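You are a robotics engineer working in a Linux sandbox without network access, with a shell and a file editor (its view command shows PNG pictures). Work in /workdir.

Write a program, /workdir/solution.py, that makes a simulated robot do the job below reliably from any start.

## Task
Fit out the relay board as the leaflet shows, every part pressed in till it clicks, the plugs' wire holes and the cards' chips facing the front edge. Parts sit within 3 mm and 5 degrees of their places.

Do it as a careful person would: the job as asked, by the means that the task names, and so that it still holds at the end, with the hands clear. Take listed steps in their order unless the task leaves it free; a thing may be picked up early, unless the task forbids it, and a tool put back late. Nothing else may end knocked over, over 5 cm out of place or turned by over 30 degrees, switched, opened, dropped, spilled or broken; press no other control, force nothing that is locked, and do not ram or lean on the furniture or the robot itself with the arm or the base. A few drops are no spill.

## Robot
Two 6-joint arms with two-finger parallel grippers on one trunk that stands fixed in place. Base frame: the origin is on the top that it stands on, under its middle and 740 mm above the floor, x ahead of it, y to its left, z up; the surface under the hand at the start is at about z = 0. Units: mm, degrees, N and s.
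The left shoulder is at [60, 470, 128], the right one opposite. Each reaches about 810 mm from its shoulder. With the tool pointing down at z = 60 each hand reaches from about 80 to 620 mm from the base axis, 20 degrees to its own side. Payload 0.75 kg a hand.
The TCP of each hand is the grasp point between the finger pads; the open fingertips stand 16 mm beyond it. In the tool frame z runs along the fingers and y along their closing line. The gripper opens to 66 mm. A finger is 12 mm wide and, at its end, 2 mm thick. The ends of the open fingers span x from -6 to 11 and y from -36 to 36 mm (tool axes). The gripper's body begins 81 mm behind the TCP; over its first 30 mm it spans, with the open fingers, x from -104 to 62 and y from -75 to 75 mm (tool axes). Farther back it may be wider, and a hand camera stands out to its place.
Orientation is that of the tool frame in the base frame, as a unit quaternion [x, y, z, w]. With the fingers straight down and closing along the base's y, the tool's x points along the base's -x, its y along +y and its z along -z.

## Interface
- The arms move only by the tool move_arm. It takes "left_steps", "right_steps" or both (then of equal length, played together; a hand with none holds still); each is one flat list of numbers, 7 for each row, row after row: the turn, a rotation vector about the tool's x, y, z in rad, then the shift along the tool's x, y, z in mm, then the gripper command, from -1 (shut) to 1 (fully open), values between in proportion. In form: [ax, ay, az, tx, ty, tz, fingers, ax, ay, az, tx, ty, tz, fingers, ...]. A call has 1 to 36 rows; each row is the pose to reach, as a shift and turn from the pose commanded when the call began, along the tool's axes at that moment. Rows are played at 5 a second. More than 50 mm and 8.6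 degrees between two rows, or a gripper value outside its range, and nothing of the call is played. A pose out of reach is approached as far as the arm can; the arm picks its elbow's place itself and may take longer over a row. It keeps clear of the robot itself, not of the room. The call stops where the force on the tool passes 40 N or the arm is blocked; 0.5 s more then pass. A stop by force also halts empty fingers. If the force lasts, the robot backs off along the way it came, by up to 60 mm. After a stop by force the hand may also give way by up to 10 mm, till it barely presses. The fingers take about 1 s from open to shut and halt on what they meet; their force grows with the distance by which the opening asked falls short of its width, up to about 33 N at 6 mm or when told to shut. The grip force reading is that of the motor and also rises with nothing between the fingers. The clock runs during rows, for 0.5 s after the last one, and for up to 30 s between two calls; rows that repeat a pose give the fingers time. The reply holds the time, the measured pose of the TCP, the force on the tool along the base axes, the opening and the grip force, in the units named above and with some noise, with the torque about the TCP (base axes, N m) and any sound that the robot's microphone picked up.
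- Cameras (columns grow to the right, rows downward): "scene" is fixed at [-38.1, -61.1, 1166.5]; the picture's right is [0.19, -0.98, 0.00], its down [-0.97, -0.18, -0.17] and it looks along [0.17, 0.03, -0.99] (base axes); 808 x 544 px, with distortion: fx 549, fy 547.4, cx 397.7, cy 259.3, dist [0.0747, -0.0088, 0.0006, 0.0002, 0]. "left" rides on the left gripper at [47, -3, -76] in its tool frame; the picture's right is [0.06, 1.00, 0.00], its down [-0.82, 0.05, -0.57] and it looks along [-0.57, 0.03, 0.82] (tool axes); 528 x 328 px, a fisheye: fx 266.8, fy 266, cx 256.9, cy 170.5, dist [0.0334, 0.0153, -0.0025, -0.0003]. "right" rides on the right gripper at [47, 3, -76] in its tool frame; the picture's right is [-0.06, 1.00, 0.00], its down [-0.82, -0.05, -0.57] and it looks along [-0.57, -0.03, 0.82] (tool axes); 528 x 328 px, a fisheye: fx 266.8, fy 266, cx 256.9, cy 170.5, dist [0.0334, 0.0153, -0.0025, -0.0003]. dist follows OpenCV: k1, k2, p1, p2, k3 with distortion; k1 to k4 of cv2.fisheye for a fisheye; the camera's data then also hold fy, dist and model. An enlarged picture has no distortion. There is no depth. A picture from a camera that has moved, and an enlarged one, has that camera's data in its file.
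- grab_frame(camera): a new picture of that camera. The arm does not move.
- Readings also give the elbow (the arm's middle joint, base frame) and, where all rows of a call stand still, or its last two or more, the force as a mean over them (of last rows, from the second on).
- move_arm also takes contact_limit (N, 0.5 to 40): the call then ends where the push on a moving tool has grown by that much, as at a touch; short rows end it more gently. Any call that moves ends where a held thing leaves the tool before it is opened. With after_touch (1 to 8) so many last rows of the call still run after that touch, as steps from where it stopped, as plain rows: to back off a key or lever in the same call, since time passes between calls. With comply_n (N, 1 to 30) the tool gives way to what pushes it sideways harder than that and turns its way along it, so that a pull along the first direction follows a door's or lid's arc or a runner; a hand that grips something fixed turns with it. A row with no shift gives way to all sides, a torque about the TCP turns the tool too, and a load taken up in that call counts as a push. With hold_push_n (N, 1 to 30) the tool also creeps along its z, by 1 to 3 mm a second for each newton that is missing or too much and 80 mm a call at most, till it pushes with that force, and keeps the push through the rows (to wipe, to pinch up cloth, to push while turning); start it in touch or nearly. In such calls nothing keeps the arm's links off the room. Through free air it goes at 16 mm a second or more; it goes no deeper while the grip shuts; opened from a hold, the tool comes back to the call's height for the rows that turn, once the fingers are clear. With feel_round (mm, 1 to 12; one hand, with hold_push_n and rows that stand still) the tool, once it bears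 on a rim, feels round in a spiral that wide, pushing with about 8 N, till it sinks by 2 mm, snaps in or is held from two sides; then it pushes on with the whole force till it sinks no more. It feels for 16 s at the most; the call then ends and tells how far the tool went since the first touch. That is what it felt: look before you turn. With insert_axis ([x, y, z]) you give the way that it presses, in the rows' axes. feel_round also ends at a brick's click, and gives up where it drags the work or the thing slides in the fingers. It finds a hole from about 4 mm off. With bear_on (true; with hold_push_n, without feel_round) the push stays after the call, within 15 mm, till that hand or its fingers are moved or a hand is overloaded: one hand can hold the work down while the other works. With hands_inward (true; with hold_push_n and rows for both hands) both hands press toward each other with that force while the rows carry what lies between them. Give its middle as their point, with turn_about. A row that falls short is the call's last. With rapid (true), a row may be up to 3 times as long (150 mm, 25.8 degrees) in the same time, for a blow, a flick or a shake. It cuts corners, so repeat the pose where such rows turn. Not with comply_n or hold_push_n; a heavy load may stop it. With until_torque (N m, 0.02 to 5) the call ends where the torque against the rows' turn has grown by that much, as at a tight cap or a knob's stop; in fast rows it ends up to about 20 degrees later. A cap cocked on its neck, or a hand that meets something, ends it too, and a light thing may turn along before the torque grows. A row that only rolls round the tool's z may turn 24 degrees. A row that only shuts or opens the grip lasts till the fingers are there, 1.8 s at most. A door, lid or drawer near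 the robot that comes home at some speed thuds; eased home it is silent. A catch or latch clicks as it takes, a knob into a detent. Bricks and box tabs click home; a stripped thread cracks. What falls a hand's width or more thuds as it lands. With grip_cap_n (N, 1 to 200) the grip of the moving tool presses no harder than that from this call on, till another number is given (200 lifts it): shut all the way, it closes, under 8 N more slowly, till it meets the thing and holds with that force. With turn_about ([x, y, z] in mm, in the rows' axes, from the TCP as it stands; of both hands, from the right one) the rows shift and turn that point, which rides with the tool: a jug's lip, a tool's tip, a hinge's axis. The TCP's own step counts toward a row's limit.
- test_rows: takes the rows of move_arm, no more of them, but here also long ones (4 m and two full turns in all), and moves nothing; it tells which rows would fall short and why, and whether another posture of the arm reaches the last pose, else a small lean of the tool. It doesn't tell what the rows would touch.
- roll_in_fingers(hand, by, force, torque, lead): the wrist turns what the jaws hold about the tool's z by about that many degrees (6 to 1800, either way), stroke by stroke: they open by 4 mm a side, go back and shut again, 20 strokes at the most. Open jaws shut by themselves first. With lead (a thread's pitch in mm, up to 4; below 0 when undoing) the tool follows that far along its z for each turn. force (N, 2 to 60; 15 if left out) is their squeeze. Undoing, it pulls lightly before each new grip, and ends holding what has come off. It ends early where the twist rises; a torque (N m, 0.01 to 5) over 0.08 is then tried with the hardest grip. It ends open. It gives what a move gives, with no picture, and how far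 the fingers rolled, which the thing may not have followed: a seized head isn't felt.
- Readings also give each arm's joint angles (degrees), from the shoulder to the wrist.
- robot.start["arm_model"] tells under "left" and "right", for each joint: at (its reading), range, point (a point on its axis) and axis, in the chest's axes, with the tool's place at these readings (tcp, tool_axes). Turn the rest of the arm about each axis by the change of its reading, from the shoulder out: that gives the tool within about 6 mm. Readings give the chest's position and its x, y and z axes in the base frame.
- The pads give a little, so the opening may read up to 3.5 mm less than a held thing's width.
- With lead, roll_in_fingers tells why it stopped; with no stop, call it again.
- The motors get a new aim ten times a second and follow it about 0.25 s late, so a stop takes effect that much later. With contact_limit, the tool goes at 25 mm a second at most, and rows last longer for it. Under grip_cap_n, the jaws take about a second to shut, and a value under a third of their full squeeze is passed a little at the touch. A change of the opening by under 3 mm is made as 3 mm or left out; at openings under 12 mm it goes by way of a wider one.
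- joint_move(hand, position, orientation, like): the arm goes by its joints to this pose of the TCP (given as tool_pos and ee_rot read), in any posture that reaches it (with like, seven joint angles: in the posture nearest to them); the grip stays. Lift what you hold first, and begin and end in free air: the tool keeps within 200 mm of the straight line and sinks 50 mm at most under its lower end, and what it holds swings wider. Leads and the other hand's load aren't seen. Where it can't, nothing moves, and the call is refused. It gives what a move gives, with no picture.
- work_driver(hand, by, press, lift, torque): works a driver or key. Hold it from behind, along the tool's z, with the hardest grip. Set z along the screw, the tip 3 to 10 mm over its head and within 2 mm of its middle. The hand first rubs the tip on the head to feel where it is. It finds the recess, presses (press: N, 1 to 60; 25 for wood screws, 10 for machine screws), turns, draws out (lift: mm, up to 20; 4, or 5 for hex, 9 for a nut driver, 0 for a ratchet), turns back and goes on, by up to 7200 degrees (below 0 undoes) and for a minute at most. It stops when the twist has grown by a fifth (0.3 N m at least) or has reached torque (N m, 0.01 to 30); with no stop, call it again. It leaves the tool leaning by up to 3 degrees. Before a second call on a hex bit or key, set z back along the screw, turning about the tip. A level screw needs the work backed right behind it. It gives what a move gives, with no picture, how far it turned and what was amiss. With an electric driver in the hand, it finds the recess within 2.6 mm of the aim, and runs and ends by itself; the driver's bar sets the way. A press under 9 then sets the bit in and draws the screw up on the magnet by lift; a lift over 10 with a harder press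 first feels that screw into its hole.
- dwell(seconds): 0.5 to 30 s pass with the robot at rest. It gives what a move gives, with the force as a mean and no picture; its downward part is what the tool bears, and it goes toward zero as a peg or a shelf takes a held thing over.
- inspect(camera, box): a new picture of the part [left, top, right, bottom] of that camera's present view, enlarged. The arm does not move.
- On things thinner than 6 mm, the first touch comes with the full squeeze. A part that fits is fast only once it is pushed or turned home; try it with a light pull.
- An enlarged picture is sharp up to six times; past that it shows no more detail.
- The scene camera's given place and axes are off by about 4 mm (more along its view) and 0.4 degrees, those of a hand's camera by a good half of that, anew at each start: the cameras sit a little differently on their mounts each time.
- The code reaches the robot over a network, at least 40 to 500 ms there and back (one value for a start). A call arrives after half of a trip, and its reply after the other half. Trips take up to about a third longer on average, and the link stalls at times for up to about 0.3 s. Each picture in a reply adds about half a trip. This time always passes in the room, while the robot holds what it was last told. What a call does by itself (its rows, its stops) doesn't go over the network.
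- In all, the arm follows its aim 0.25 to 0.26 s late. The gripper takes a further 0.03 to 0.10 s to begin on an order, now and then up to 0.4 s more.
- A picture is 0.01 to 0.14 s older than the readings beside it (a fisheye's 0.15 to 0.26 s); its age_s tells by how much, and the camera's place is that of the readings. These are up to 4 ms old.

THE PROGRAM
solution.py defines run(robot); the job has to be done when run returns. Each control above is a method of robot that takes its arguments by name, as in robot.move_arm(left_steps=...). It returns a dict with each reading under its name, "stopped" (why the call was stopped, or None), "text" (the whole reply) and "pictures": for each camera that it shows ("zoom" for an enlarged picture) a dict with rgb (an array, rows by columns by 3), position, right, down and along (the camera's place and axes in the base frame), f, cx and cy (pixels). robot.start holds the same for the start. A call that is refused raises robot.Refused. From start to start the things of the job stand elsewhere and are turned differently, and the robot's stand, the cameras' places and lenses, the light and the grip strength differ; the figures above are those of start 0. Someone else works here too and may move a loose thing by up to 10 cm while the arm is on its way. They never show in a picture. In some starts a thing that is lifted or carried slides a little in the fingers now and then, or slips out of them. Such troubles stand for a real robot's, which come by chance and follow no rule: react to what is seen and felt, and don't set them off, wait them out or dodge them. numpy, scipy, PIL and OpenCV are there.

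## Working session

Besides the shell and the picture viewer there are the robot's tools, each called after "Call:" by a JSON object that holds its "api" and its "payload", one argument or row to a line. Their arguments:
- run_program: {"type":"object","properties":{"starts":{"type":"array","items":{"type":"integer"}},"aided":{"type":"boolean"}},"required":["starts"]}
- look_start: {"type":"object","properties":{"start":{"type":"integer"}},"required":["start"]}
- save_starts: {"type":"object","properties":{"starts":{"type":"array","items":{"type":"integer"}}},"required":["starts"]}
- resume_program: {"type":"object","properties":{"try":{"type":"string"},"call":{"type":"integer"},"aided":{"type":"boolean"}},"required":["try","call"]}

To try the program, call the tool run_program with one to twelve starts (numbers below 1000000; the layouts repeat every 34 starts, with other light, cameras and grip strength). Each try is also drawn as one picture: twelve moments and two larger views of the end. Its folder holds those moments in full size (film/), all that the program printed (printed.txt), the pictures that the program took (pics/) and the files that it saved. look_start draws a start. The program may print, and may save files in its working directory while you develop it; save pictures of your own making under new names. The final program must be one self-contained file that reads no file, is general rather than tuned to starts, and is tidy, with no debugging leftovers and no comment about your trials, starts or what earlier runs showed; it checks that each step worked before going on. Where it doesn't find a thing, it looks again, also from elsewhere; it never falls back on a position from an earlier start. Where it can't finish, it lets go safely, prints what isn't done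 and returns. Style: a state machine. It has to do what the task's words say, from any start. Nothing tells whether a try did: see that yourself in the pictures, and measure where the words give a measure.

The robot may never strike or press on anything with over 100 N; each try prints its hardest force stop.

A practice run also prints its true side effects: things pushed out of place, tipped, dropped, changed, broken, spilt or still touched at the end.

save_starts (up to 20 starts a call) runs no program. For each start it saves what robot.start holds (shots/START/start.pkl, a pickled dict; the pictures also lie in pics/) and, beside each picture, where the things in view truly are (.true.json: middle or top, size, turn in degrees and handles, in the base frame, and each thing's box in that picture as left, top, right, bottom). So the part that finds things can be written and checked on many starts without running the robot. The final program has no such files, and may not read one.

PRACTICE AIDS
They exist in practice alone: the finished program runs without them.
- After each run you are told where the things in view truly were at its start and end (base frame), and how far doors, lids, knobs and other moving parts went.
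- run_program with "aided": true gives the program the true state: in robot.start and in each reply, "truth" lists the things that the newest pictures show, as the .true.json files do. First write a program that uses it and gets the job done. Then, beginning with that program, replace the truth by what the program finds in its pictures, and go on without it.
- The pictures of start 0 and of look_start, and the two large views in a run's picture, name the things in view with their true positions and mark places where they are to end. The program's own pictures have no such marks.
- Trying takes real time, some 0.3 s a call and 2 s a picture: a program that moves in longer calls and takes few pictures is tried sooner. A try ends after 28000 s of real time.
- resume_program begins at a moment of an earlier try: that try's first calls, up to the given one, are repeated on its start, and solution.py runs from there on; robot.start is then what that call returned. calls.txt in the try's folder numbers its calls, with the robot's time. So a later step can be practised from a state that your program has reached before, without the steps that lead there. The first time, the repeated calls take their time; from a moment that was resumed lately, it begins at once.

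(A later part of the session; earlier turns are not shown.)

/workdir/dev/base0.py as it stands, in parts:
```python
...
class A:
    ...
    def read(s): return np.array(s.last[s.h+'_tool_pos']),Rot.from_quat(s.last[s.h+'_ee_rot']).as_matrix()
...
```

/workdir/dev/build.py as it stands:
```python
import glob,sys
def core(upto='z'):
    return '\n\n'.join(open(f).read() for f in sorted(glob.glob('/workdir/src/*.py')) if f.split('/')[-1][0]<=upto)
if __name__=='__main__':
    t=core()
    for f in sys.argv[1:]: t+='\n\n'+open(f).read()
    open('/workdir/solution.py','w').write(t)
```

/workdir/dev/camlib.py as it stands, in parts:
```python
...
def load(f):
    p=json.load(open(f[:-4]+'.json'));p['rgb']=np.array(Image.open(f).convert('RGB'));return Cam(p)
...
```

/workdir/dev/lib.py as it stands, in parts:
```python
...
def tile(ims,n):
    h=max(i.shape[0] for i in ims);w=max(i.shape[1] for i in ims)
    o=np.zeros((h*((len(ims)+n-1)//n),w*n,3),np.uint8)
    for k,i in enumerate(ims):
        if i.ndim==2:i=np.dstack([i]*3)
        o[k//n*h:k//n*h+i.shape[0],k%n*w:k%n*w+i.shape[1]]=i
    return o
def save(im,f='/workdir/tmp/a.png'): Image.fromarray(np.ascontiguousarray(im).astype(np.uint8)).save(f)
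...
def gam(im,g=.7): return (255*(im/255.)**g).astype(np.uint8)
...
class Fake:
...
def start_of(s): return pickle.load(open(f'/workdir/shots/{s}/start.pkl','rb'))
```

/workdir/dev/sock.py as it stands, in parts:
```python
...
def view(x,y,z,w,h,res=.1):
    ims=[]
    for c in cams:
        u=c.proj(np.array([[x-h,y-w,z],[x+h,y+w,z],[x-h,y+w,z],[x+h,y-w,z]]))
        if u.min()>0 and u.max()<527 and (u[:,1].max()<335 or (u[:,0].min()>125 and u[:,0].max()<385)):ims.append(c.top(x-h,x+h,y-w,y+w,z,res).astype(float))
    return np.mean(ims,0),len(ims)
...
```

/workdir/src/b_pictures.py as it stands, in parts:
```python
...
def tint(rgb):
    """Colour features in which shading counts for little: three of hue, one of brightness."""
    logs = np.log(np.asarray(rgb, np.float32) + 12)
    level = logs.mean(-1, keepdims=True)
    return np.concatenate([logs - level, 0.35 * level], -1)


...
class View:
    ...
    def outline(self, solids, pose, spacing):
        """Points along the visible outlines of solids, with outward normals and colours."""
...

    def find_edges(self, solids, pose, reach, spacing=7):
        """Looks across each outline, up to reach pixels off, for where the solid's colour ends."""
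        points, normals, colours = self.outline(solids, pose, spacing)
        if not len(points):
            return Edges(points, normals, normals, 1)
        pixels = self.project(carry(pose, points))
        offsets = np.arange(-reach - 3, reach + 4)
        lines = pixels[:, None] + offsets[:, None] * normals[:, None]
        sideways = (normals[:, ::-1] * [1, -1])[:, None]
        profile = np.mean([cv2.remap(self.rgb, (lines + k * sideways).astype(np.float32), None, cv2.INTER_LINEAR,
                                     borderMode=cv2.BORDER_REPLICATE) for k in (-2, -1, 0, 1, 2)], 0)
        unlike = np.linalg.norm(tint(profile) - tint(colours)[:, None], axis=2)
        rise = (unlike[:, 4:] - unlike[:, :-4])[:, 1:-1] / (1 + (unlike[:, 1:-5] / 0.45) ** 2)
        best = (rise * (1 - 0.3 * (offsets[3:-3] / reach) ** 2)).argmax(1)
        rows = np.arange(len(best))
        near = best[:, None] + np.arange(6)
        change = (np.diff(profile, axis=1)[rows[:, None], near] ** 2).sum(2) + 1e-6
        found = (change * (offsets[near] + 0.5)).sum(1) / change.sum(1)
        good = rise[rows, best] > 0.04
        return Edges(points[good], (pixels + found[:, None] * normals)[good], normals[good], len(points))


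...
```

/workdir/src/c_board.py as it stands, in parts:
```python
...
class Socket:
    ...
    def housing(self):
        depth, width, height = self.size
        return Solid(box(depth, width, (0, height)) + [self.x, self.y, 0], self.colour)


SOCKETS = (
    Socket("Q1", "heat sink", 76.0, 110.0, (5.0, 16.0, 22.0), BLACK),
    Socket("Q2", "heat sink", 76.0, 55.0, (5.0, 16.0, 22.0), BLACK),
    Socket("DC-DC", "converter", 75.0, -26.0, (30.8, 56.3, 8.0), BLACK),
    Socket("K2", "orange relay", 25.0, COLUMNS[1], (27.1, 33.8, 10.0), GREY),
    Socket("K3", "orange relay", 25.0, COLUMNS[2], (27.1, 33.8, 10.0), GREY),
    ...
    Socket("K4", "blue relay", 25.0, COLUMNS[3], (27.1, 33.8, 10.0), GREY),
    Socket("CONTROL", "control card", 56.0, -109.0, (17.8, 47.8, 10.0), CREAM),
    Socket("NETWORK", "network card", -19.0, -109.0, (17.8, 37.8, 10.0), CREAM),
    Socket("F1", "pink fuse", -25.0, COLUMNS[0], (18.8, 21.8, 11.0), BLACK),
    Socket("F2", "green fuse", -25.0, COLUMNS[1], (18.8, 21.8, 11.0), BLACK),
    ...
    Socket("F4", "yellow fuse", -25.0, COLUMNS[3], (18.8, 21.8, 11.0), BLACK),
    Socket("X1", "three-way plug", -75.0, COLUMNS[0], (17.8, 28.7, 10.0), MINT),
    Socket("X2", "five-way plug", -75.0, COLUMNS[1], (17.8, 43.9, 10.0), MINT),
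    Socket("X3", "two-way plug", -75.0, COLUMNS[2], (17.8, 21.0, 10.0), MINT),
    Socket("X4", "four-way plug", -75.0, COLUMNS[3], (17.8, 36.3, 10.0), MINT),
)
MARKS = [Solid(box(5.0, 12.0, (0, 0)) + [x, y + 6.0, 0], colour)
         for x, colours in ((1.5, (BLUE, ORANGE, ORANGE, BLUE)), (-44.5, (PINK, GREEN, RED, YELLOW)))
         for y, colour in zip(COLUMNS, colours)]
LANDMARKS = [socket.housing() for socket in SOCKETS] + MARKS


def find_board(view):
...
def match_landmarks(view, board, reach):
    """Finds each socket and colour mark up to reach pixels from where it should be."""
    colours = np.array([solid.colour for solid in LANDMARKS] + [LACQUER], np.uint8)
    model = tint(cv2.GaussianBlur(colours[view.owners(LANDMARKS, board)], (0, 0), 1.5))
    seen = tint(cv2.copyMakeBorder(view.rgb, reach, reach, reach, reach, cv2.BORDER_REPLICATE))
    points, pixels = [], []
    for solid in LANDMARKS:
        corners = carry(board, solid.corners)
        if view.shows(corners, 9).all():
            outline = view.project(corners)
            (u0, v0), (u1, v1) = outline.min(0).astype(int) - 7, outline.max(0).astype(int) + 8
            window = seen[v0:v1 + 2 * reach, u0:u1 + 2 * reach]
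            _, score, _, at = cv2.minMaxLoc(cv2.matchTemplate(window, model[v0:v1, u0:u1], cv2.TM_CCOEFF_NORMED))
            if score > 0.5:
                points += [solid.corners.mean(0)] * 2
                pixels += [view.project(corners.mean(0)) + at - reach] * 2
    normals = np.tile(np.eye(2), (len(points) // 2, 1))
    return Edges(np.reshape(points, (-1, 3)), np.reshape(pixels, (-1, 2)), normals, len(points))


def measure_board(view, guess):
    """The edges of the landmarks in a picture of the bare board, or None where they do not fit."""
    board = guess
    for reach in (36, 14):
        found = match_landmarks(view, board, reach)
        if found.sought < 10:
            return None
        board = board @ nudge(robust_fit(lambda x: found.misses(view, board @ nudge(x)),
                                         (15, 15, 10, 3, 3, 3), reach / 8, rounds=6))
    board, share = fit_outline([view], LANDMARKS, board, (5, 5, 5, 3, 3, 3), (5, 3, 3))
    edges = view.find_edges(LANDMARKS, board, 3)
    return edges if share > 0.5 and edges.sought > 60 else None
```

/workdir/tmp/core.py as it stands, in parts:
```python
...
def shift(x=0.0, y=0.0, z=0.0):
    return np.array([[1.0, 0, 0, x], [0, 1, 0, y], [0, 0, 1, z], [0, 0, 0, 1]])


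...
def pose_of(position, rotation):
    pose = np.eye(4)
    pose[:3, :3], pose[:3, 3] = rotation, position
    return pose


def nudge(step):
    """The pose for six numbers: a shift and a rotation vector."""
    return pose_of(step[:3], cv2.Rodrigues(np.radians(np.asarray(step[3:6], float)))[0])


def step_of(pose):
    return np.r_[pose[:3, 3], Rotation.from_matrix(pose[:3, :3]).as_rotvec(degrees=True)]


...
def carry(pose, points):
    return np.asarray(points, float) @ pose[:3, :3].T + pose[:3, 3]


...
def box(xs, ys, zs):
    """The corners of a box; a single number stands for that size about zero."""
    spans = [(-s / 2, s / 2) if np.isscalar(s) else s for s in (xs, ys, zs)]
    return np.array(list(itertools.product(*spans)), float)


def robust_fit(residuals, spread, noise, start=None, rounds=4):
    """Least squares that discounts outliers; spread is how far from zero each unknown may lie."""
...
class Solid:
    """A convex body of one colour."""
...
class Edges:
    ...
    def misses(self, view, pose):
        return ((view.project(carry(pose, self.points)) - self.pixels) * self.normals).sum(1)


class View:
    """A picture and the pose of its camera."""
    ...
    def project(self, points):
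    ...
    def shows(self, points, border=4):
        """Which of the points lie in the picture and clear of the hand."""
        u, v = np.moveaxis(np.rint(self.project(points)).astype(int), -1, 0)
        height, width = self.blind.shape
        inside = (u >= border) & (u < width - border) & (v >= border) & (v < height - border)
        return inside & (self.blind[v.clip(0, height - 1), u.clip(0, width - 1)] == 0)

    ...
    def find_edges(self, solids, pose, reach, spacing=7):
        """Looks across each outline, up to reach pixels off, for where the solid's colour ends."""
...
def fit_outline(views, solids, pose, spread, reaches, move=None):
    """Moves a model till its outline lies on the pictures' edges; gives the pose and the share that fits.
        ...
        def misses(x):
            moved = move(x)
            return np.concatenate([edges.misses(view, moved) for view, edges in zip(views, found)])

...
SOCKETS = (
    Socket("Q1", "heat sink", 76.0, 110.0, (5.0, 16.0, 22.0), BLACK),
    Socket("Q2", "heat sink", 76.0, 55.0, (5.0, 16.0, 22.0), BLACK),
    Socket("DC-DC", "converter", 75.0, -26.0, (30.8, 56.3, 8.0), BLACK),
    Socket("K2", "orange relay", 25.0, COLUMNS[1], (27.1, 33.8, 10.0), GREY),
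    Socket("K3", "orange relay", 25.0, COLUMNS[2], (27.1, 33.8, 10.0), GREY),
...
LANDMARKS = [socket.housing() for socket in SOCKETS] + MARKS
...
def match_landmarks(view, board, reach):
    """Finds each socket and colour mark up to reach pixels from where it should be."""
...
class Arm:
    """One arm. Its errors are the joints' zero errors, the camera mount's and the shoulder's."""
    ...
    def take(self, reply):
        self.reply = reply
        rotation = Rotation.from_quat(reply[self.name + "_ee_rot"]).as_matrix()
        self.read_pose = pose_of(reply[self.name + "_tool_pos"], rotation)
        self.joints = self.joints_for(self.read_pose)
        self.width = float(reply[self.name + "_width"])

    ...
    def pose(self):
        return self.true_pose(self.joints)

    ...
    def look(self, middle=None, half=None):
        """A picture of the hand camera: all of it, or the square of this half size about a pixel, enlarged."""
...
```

View /workdir/tmp/a.png

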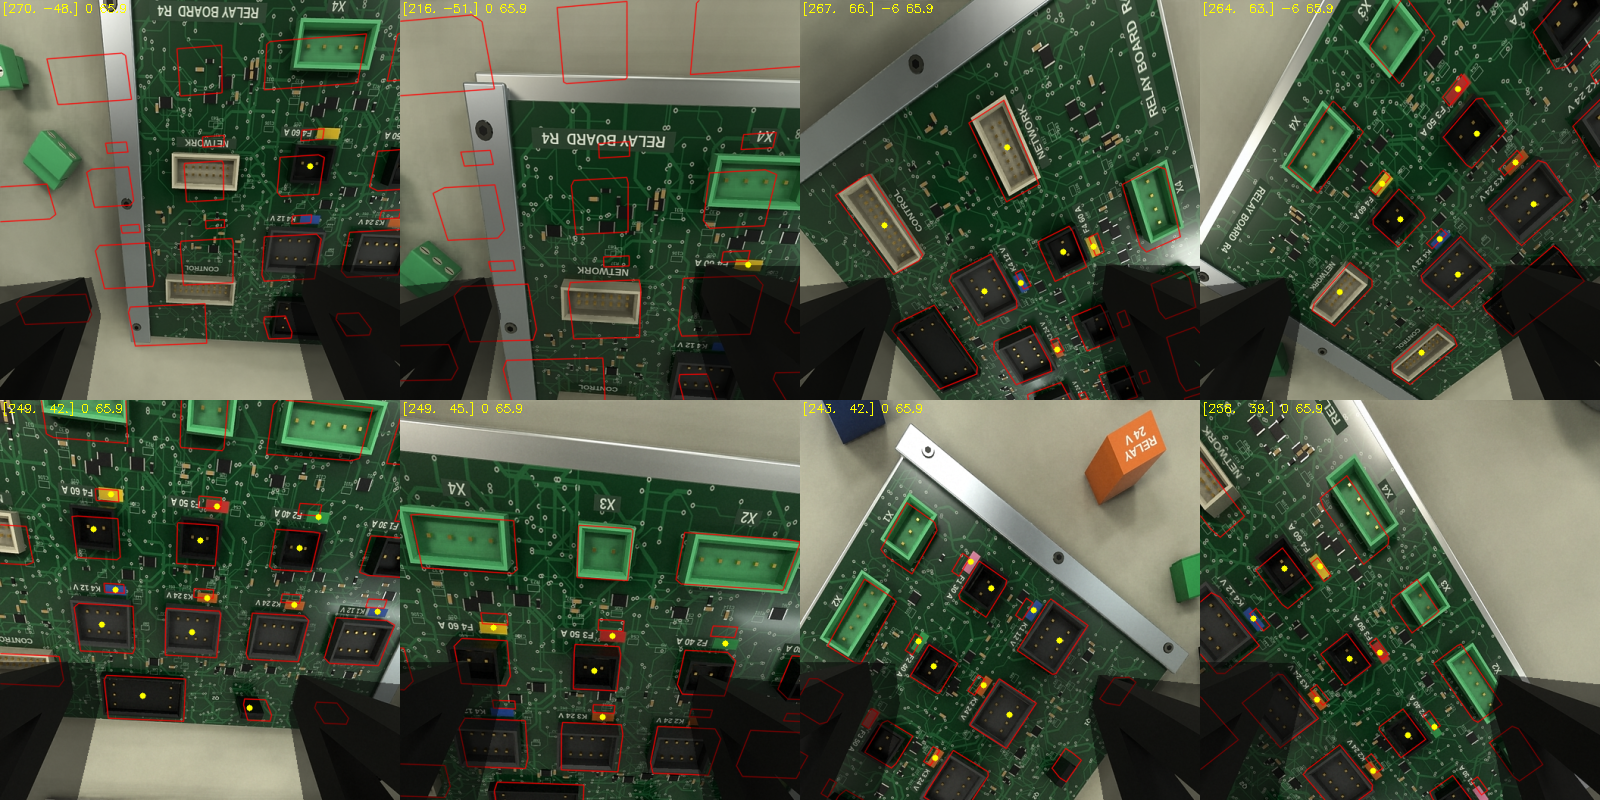

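```bash
cd /workdir/dev; cat > u2.py <<'E'
from lib import *
import camlib
os.chdir('/workdir')
V=[]
for s in (0,1,8):
    st=start_of(s);A={h:Arm(Fake(st),h) for h in ('left','right')}
    L,cams=pickle.load(open(f'tmp/ba{s}.pkl','rb'))
    k=55/54.71;views=[]
    for e,c in list(zip(L,cams))[2:]:
        a=A[e['h']];a.take(e['r']);a.robot.inspect=lambda **k:dict(pictures=dict(zoom=e['pic']))
        v=a.look((200,100),50);v.nom=v.pose;v.pose=pose_of(c.pos,c.R);v.h=e['h'];views.append(v)
    # similarity from bundle frame to board frame
    B=shift(3,5,0)
    F=[match_landmarks(v,B,30) for v in views]
    def ms(x,F):
        S=nudge(x[:6])@np.diag([1+x[6]/100]*3+[1])
        return np.concatenate([f.misses(v,S) for f,v in zip(F,views)])
    x=robust_fit(lambda x:ms(x,F),[20]*7,2,rounds=8)
    for r in (6,3,3):
        S=nudge(x[:6])@np.diag([1+x[6]/100]*3+[1]);Si=np.linalg.inv(S)
        for v in views:
            v.b=v.pose;v.pose=pose_of(carry(Si,v.pose[:3,3]),nudge(x[:6])[:3,:3].T@v.pose[:3,:3])
        F=[v.find_edges(LANDMARKS,np.eye(4),r) for v in views]
        x=robust_fit(lambda x:ms(x,F),[20]*7,.5)
    print(s,x,np.median(np.abs(ms(x,F))),np.mean(np.abs(ms(x,F))<1.5));V+=views
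pickle.dump([(v.rgb,v.pose,v.focal,v.centre,v.blind,v.nom) for v in V],open('tmp/boardviews.pkl','wb'))
names=[s.name for s in SOCKETS]+['m']*8
for n,sol in zip(names,LANDMARKS):
    c=sol.corners;lo,hi=c.min(0),c.max(0);mid=(lo+hi)/2;mid[2]=0;sz=hi-lo;x=np.zeros(5)
    def M(x): return shift(*(mid+[x[0],x[1],0]))@np.diag([1+x[2]/sz[0],1+x[3]/sz[1],1+x[4]/max(sz[2],1),1])@shift(*-mid)
    for r in (6,4,3,3):
        F=[]
        for v in V:
            if not v.shows(c).all():continue
            f=v.find_edges([Solid(carry(M(x),c),sol.colour)],np.eye(4),r,4);f.points=carry(np.linalg.inv(M(x)),f.points);F.append((v,f))
        res=lambda x:np.concatenate([f.misses(v,M(x)) for v,f in F])
        x=robust_fit(res,[5]*5,.4,x)
    print(n,len(F),(mid[:2]+x[:2]),sz+x[2:],f'{np.median(np.abs(res(x))):.2f} {np.mean(np.abs(res(x))<1.5):.2f}')
E
python u2.py
```

```text
0 [ 0.18 -0.34 -0.28  0.06 -0.45  0.16 -0.27] 0.8012009414960506 0.6749008294266138
1 [ 0.12 -0.27 -0.16 -0.08  0.31  0.05  0.25] 1.5873818840313607 0.4820099255583127
8 [ 0.04 -0.2   0.07  0.01 -0.16  0.06 -0.18] 0.843664825303138 0.6497330807645945
Q1 16 [ 72.27 110.16] [ 2.06 14.71 27.39] 1.72 0.46
Q2 16 [74.11 54.72] [ 6.18 14.49 23.23] 2.39 0.34
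DC-DC 12 [ 75.   -26.21] [29.5  55.76  8.8 ] 0.55 0.78
K2 30 [25.29 59.42] [27.25 33.29  9.9 ] 1.18 0.59
K3 33 [24.61  4.68] [27.87 33.69  9.44] 1.33 0.55
K1 20 [ 25.1  114.58] [27.44 33.7   8.8 ] 1.10 0.63
K4 31 [ 25.74 -50.2 ] [27.44 33.62  9.78] 1.19 0.59
CONTROL 13 [  54.23 -108.94] [14.47 47.34 10.77] 1.02 0.60
NETWORK 18 [ -18.67 -109.13] [18.24 37.56  9.84] 0.80 0.70
F1 20 [-24.55 114.7 ] [18.91 21.26 10.01] 1.09 0.65
F2 33 [-24.59  59.28] [18.84 21.41 10.47] 1.39 0.54
F3 36 [-24.85   4.62] [18.22 21.57 10.05] 0.97 0.64
F4 36 [-24.83 -50.13] [17.91 21.12 11.65] 1.04 0.64
X1 9 [-74.42 115.48] [19.23 29.58  2.45] 0.76 0.67
X2 17 [-74.6   59.59] [18.2  45.44  7.1 ] 1.20 0.56
X3 21 [-74.16   4.58] [18.87 21.46  6.39] 1.10 0.60
X4 21 [-74.15 -50.4 ] [18.42 36.52  7.91] 1.38 0.53
m 24 [  1.35 121.5 ] [ 5.39 10.9   0.  ] 0.52 0.78
m 44 [ 1.43 66.08] [ 5.35 12.47  0.  ] 0.48 0.73
m 48 [ 1.57 12.58] [ 5.31 12.24  0.  ] 0.28 0.89
m 47 [  1.72 -42.15] [ 5.25 12.39  0.  ] 0.25 0.94
m 20 [-44.63 122.2 ] [ 5.28 11.61  0.  ] 0.34 0.78
m 37 [-44.51  67.45] [ 5.22 12.46  0.  ] 0.38 0.90
m 38 [-44.42  12.48] [ 5.29 12.48  0.  ] 0.38 0.95
m 40 [-44.35 -42.26] [ 5.25 12.31  0.  ] 0.33 0.96
```

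```bash
cd /workdir/dev; cat > u3.py <<'E'
from lib import *
os.chdir('/workdir')
V=[]
for rgb,pose,f,c,b,nom in pickle.load(open('tmp/boardviews.pkl','rb')):
    v=View(dict(rgb=rgb,f=f[0],cx=c[0],cy=c[1]),pose);v.blind=b;V.append(v)
ims=[]
for v in (V[12],V[28]):
    B,sh=fit_outline([v],LANDMARKS,np.eye(4),[5,5,5,3,3,3],(5,3,3));print(step_of(B),sh)
    f=v.find_edges(LANDMARKS,B,4,4);im=cv2.resize(gam(v.rgb),None,fx=2,fy=2,interpolation=cv2.INTER_CUBIC)
    for a,b in zip(v.project(carry(B,f.points)),f.pixels):
        cv2.circle(im,tuple((a*2+.5).astype(int).tolist()),1,(255,0,0),-1);cv2.circle(im,tuple((b*2+.5).astype(int).tolist()),1,(255,255,0),-1)
    ims.append(im[:760,100:950])
save(tile(ims,2))
E
python u3.py
```

```text
[ 0.47 -0.39 -1.25 -0.29 -0.54  0.14] 0.5059760956175299
[ 0.13 -1.04  0.8   0.43  0.58 -0.06] 0.3848101265822785
```

View /workdir/tmp/a.png

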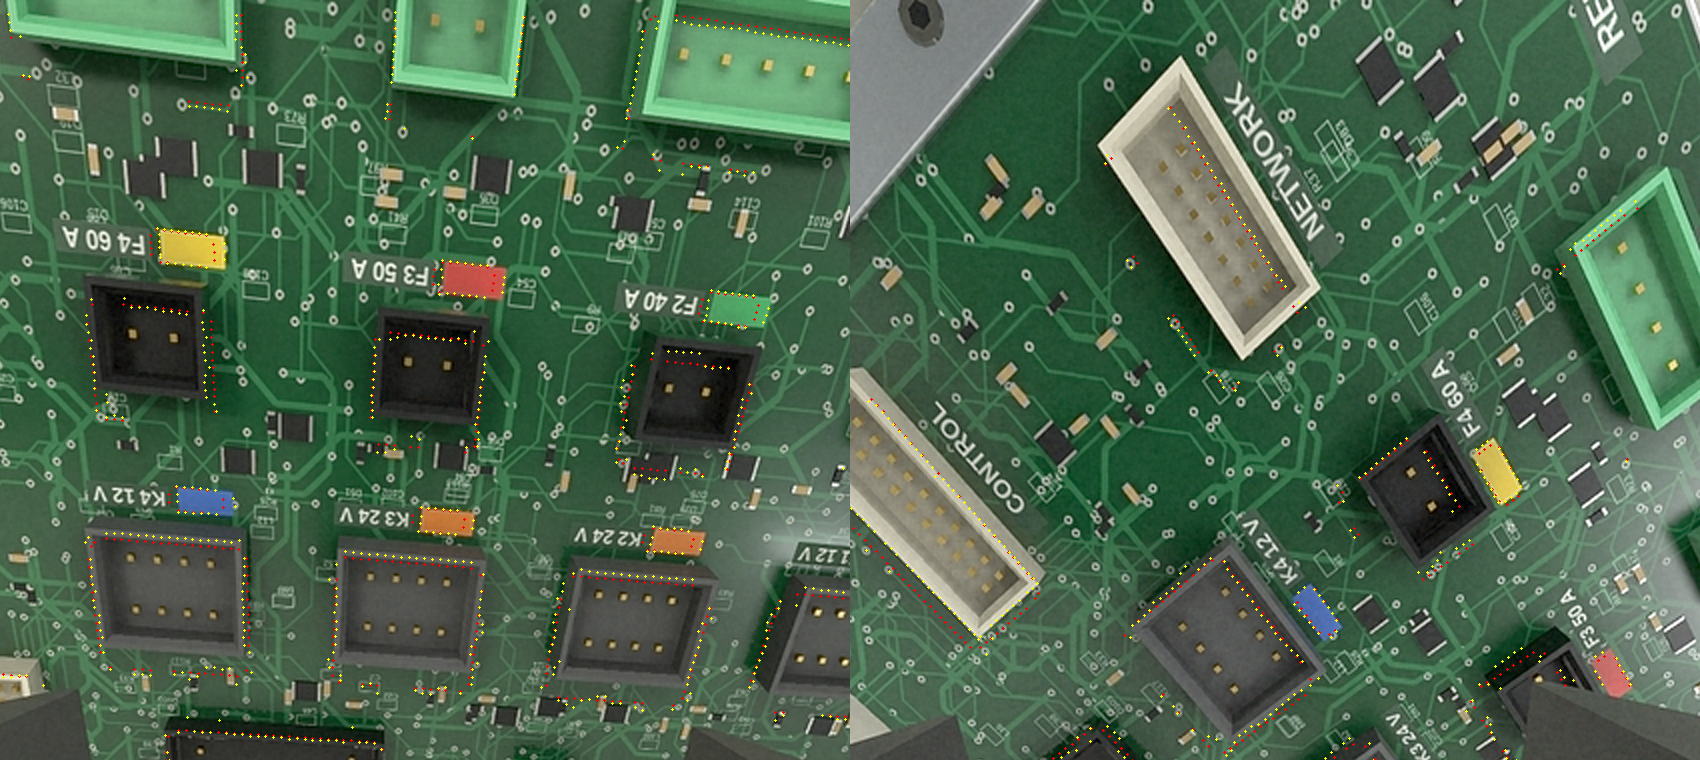

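```bash
cd /workdir/dev; sed -i 's/\[x, y + 6.0, 0\]/[x, y + 7.7, 0]/; s/((1.5, (BLUE/((6.6, (BLUE/; s/(-44.5, (PINK/(-39.5, (PINK/; s/box(5.0, 12.0, (0, 0))/box(5.2, 12.3, (0, 0))/' ../src/c_board.py; sed -i 's/B=shift(3,5,0)/B=shift(3,5.4,0)/' u2.py; python u2.py
```

```text
0 [ 0.    0.   -0.   -0.    0.01 -0.    0.01] 0.37979263440382505 0.8245068900297217
1 [ 0.03 -0.93 -0.24  0.01  0.09  0.01  0.06] 0.4834686843889519 0.8238408885444918
8 [-0.   -0.   -0.01 -0.    0.01 -0.    0.  ] 0.35688582607457636 0.8208877960398603
Q1 17 [ 75.54 110.45] [ 4.36 16.7  23.76] 0.45 0.81
Q2 17 [75.42 53.09] [ 4.26 20.01 23.86] 0.50 0.78
DC-DC 12 [ 75.67 -26.4 ] [30.57 55.73  8.65] 0.41 0.83
K2 31 [25.05 59.88] [27.12 33.67  9.88] 0.52 0.70
K3 35 [25.02  4.95] [27.19 33.73  9.87] 0.54 0.70
K1 21 [ 25.05 114.95] [27.21 33.77  9.87] 0.83 0.71
K4 30 [ 25.02 -50.11] [27.2  33.74  9.79] 0.65 0.75
CONTROL 14 [  55.91 -109.08] [17.6  47.55 10.25] 0.16 0.89
NETWORK 18 [ -18.98 -109.07] [17.71 37.72  9.96] 0.16 0.86
F1 19 [-25.01 115.03] [18.71 21.56 10.84] 0.65 0.74
F2 32 [-24.92  59.64] [18.74 21.24 10.69] 1.04 0.61
F3 36 [-24.99   4.99] [18.67 21.64 11.03] 0.66 0.68
F4 34 [-25.02 -50.06] [18.67 21.5  11.14] 0.74 0.69
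X1 9 [-75.01 114.99] [17.72 28.63 10.08] 0.17 0.83
X2 16 [-75.01  59.97] [17.69 43.67 10.24] 0.24 0.81
X3 20 [-75.     4.97] [17.67 20.92 10.24] 0.27 0.79
X4 21 [-75.   -50.02] [17.64 36.08 10.25] 0.23 0.79
m 24 [  6.55 123.03] [ 5.34 12.33  0.  ] 0.15 0.88
m 44 [ 6.52 67.98] [ 5.31 12.25  0.  ] 0.20 0.89
m 48 [ 6.53 12.99] [ 5.3  12.27  0.  ] 0.18 0.89
m 47 [  6.55 -41.97] [ 5.25 12.39  0.  ] 0.17 0.91
m 20 [-39.5  123.03] [ 5.27 12.3   0.  ] 0.14 0.91
m 37 [-39.47  67.91] [ 5.21 12.44  0.  ] 0.17 0.89
m 38 [-39.49  12.98] [ 5.24 12.44  0.  ] 0.17 0.91
m 42 [-39.5  -42.02] [ 5.19 12.3   0.  ] 0.15 0.91
```

```bash
cd /workdir/dev; python - <<'E'
f='/workdir/src/c_board.py';t=open(f).read()
for a,b in [('y + 7.7','y + 8.0'),('((6.6,','((6.5,'),('box(5.2,','box(5.25,'),('76.0, 110.0, (5.0, 16.0, 22.0)','75.5, 110.0, (4.5, 16.0, 24.0)'),('76.0, 55.0, (5.0, 16.0, 22.0)','75.5, 55.0, (4.5, 16.0, 24.0)'),
 ('75.0, -26.0, (30.8, 56.3, 8.0)','75.5, -26.0, (30.9, 56.5, 8.5)'),('(27.1, 33.8,','(27.2, 33.7,'),('(17.8, 47.8,','(17.7, 47.7,'),('(17.8, 37.8,','(17.7, 37.7,'),('(18.8, 21.8,','(18.7, 21.7,'),
 ('(17.8, 28.7,','(17.7, 28.6,'),('(17.8, 43.9,','(17.7, 43.8,'),('(17.8, 21.0,','(17.7, 20.95,'),('(17.8, 36.3,','(17.7, 36.2,'),
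 ('LANDMARKS = [socket.housing() for socket in SOCKETS] + MARKS\n','LANDMARKS = [socket.housing() for socket in SOCKETS] + MARKS\nBRIGHT = [solid.colour for solid in LANDMARKS if max(solid.colour) > 100]\n'),
 ('tint(cv2.copyMakeBorder(view.rgb, reach, reach, reach, reach, cv2.BORDER_REPLICATE))','tint(cv2.copyMakeBorder(cv2.GaussianBlur(view.rgb, (0, 0), 1.5), *[reach] * 4, cv2.BORDER_REPLICATE))'),
 ('model[v0:v1, u0:u1], cv2.TM_CCOEFF_NORMED))','model[v0:v1, u0:u1], cv2.TM_CCOEFF_NORMED))'),
 ('''    board, share = fit_outline([view], LANDMARKS, board, (5, 5, 5, 3, 3, 3), (5, 3, 3))
    edges = view.find_edges(LANDMARKS, board, 3)
    return edges if share > 0.5 and edges.sought > 60 else None
''','''    board, _ = fit_outline([view], LANDMARKS, board, (5, 5, 5, 3, 3, 3), (6, 3))
    edges = view.find_edges(LANDMARKS, board, 3, only=BRIGHT)
    board = board @ nudge(robust_fit(lambda x: edges.misses(view, board @ nudge(x)), (5, 5, 5, 3, 3, 3), 0.4))
    fitting = (np.abs(edges.misses(view, board)) < 0.8).sum()
    return edges if fitting > max(40, 0.6 * edges.sought) else None
'''),('if score > 0.5:','if score > 0.4:')]:
    assert a in t,a
    t=t.replace(a,b)
open(f,'w').write(t)
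f='/workdir/src/b_pictures.py';t=open(f).read()
t=t.replace('''    def find_edges(self, solids, pose, reach, spacing=7):
        """Looks across each outline, up to reach pixels off, for where the solid's colour ends."""
        points, normals, colours = self.outline(solids, pose, spacing)
''','''    def find_edges(self, solids, pose, reach, spacing=6, only=None):
        """Looks across each outline, up to reach pixels off, for where the solid's colour ends."""
        points, normals, colours = self.outline(solids, pose, spacing)
        if only is not None:
            wanted = (colours[:, None] == np.array(only)).all(2).any(1)
            points, normals, colours = points[wanted], normals[wanted], colours[wanted]
''')
open(f,'w').write(t)
E
cat > u3.py <<'E'
from lib import *
os.chdir('/workdir')
V=[];o=[];rng=np.random.default_rng(0)
for rgb,pose,f,c,b,nom in pickle.load(open('tmp/boardviews.pkl','rb')):
    v=View(dict(rgb=rgb,f=f[0],cx=c[0],cy=c[1]),pose);v.blind=b;V.append(v)
    G=nudge(rng.normal(0,1,6)*[4,4,3,3,3,3])
    n=match_landmarks(v,np.eye(4),14).sought//2
    E=measure_board(v,G)
    if E is None:o.append(f'{n}:None');continue
    x=robust_fit(lambda x:E.misses(v,nudge(x)),[9]*6,.4)
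    o.append(f'{n}:{np.abs(x[:3]).max():.1f},{np.median(np.abs(E.misses(v,nudge(x)))):.2f}')
print(' '.join(o))
E
python u3.py
```

```text
6:0.3,0.14 11:0.2,0.19 3:None 1:None 7:0.2,0.15 7:0.2,0.16 8:0.3,0.07 5:0.0,0.12 13:0.2,0.13 11:0.1,0.12 9:0.1,0.26 12:0.3,0.24 15:0.2,0.23 6:0.3,0.19 8:0.2,0.19 7:0.2,0.19 7:0.3,0.19 13:0.2,0.15 10:0.1,0.11 13:0.1,0.12 16:0.3,0.17 10:0.2,0.26 10:1.4,0.09 13:1.3,0.11 4:None 3:None 10:1.3,0.08 7:1.3,0.17 9:1.4,0.07 6:1.4,0.16 14:1.4,0.11 12:1.3,0.11 14:1.4,0.21 11:1.3,0.09 15:1.4,0.09 5:None 8:1.3,0.12 10:1.3,0.14 5:1.3,0.06 13:1.3,0.10 10:1.2,0.21 13:1.3,0.14 11:1.3,0.17 9:1.3,0.17 10:0.1,0.14 15:0.0,0.14 4:None 4:0.2,0.09 7:0.1,0.11 9:0.1,0.13 10:0.1,0.12 9:0.2,0.12 14:0.5,0.21 14:0.1,0.13 13:0.2,0.15 11:0.1,0.12 18:0.2,0.19 8:0.0,0.10 8:0.1,0.10 11:0.2,0.12 10:0.2,0.12 12:0.1,0.15 8:0.2,0.19 14:0.1,0.20 14:0.2,0.18 9:0.3,0.30
```

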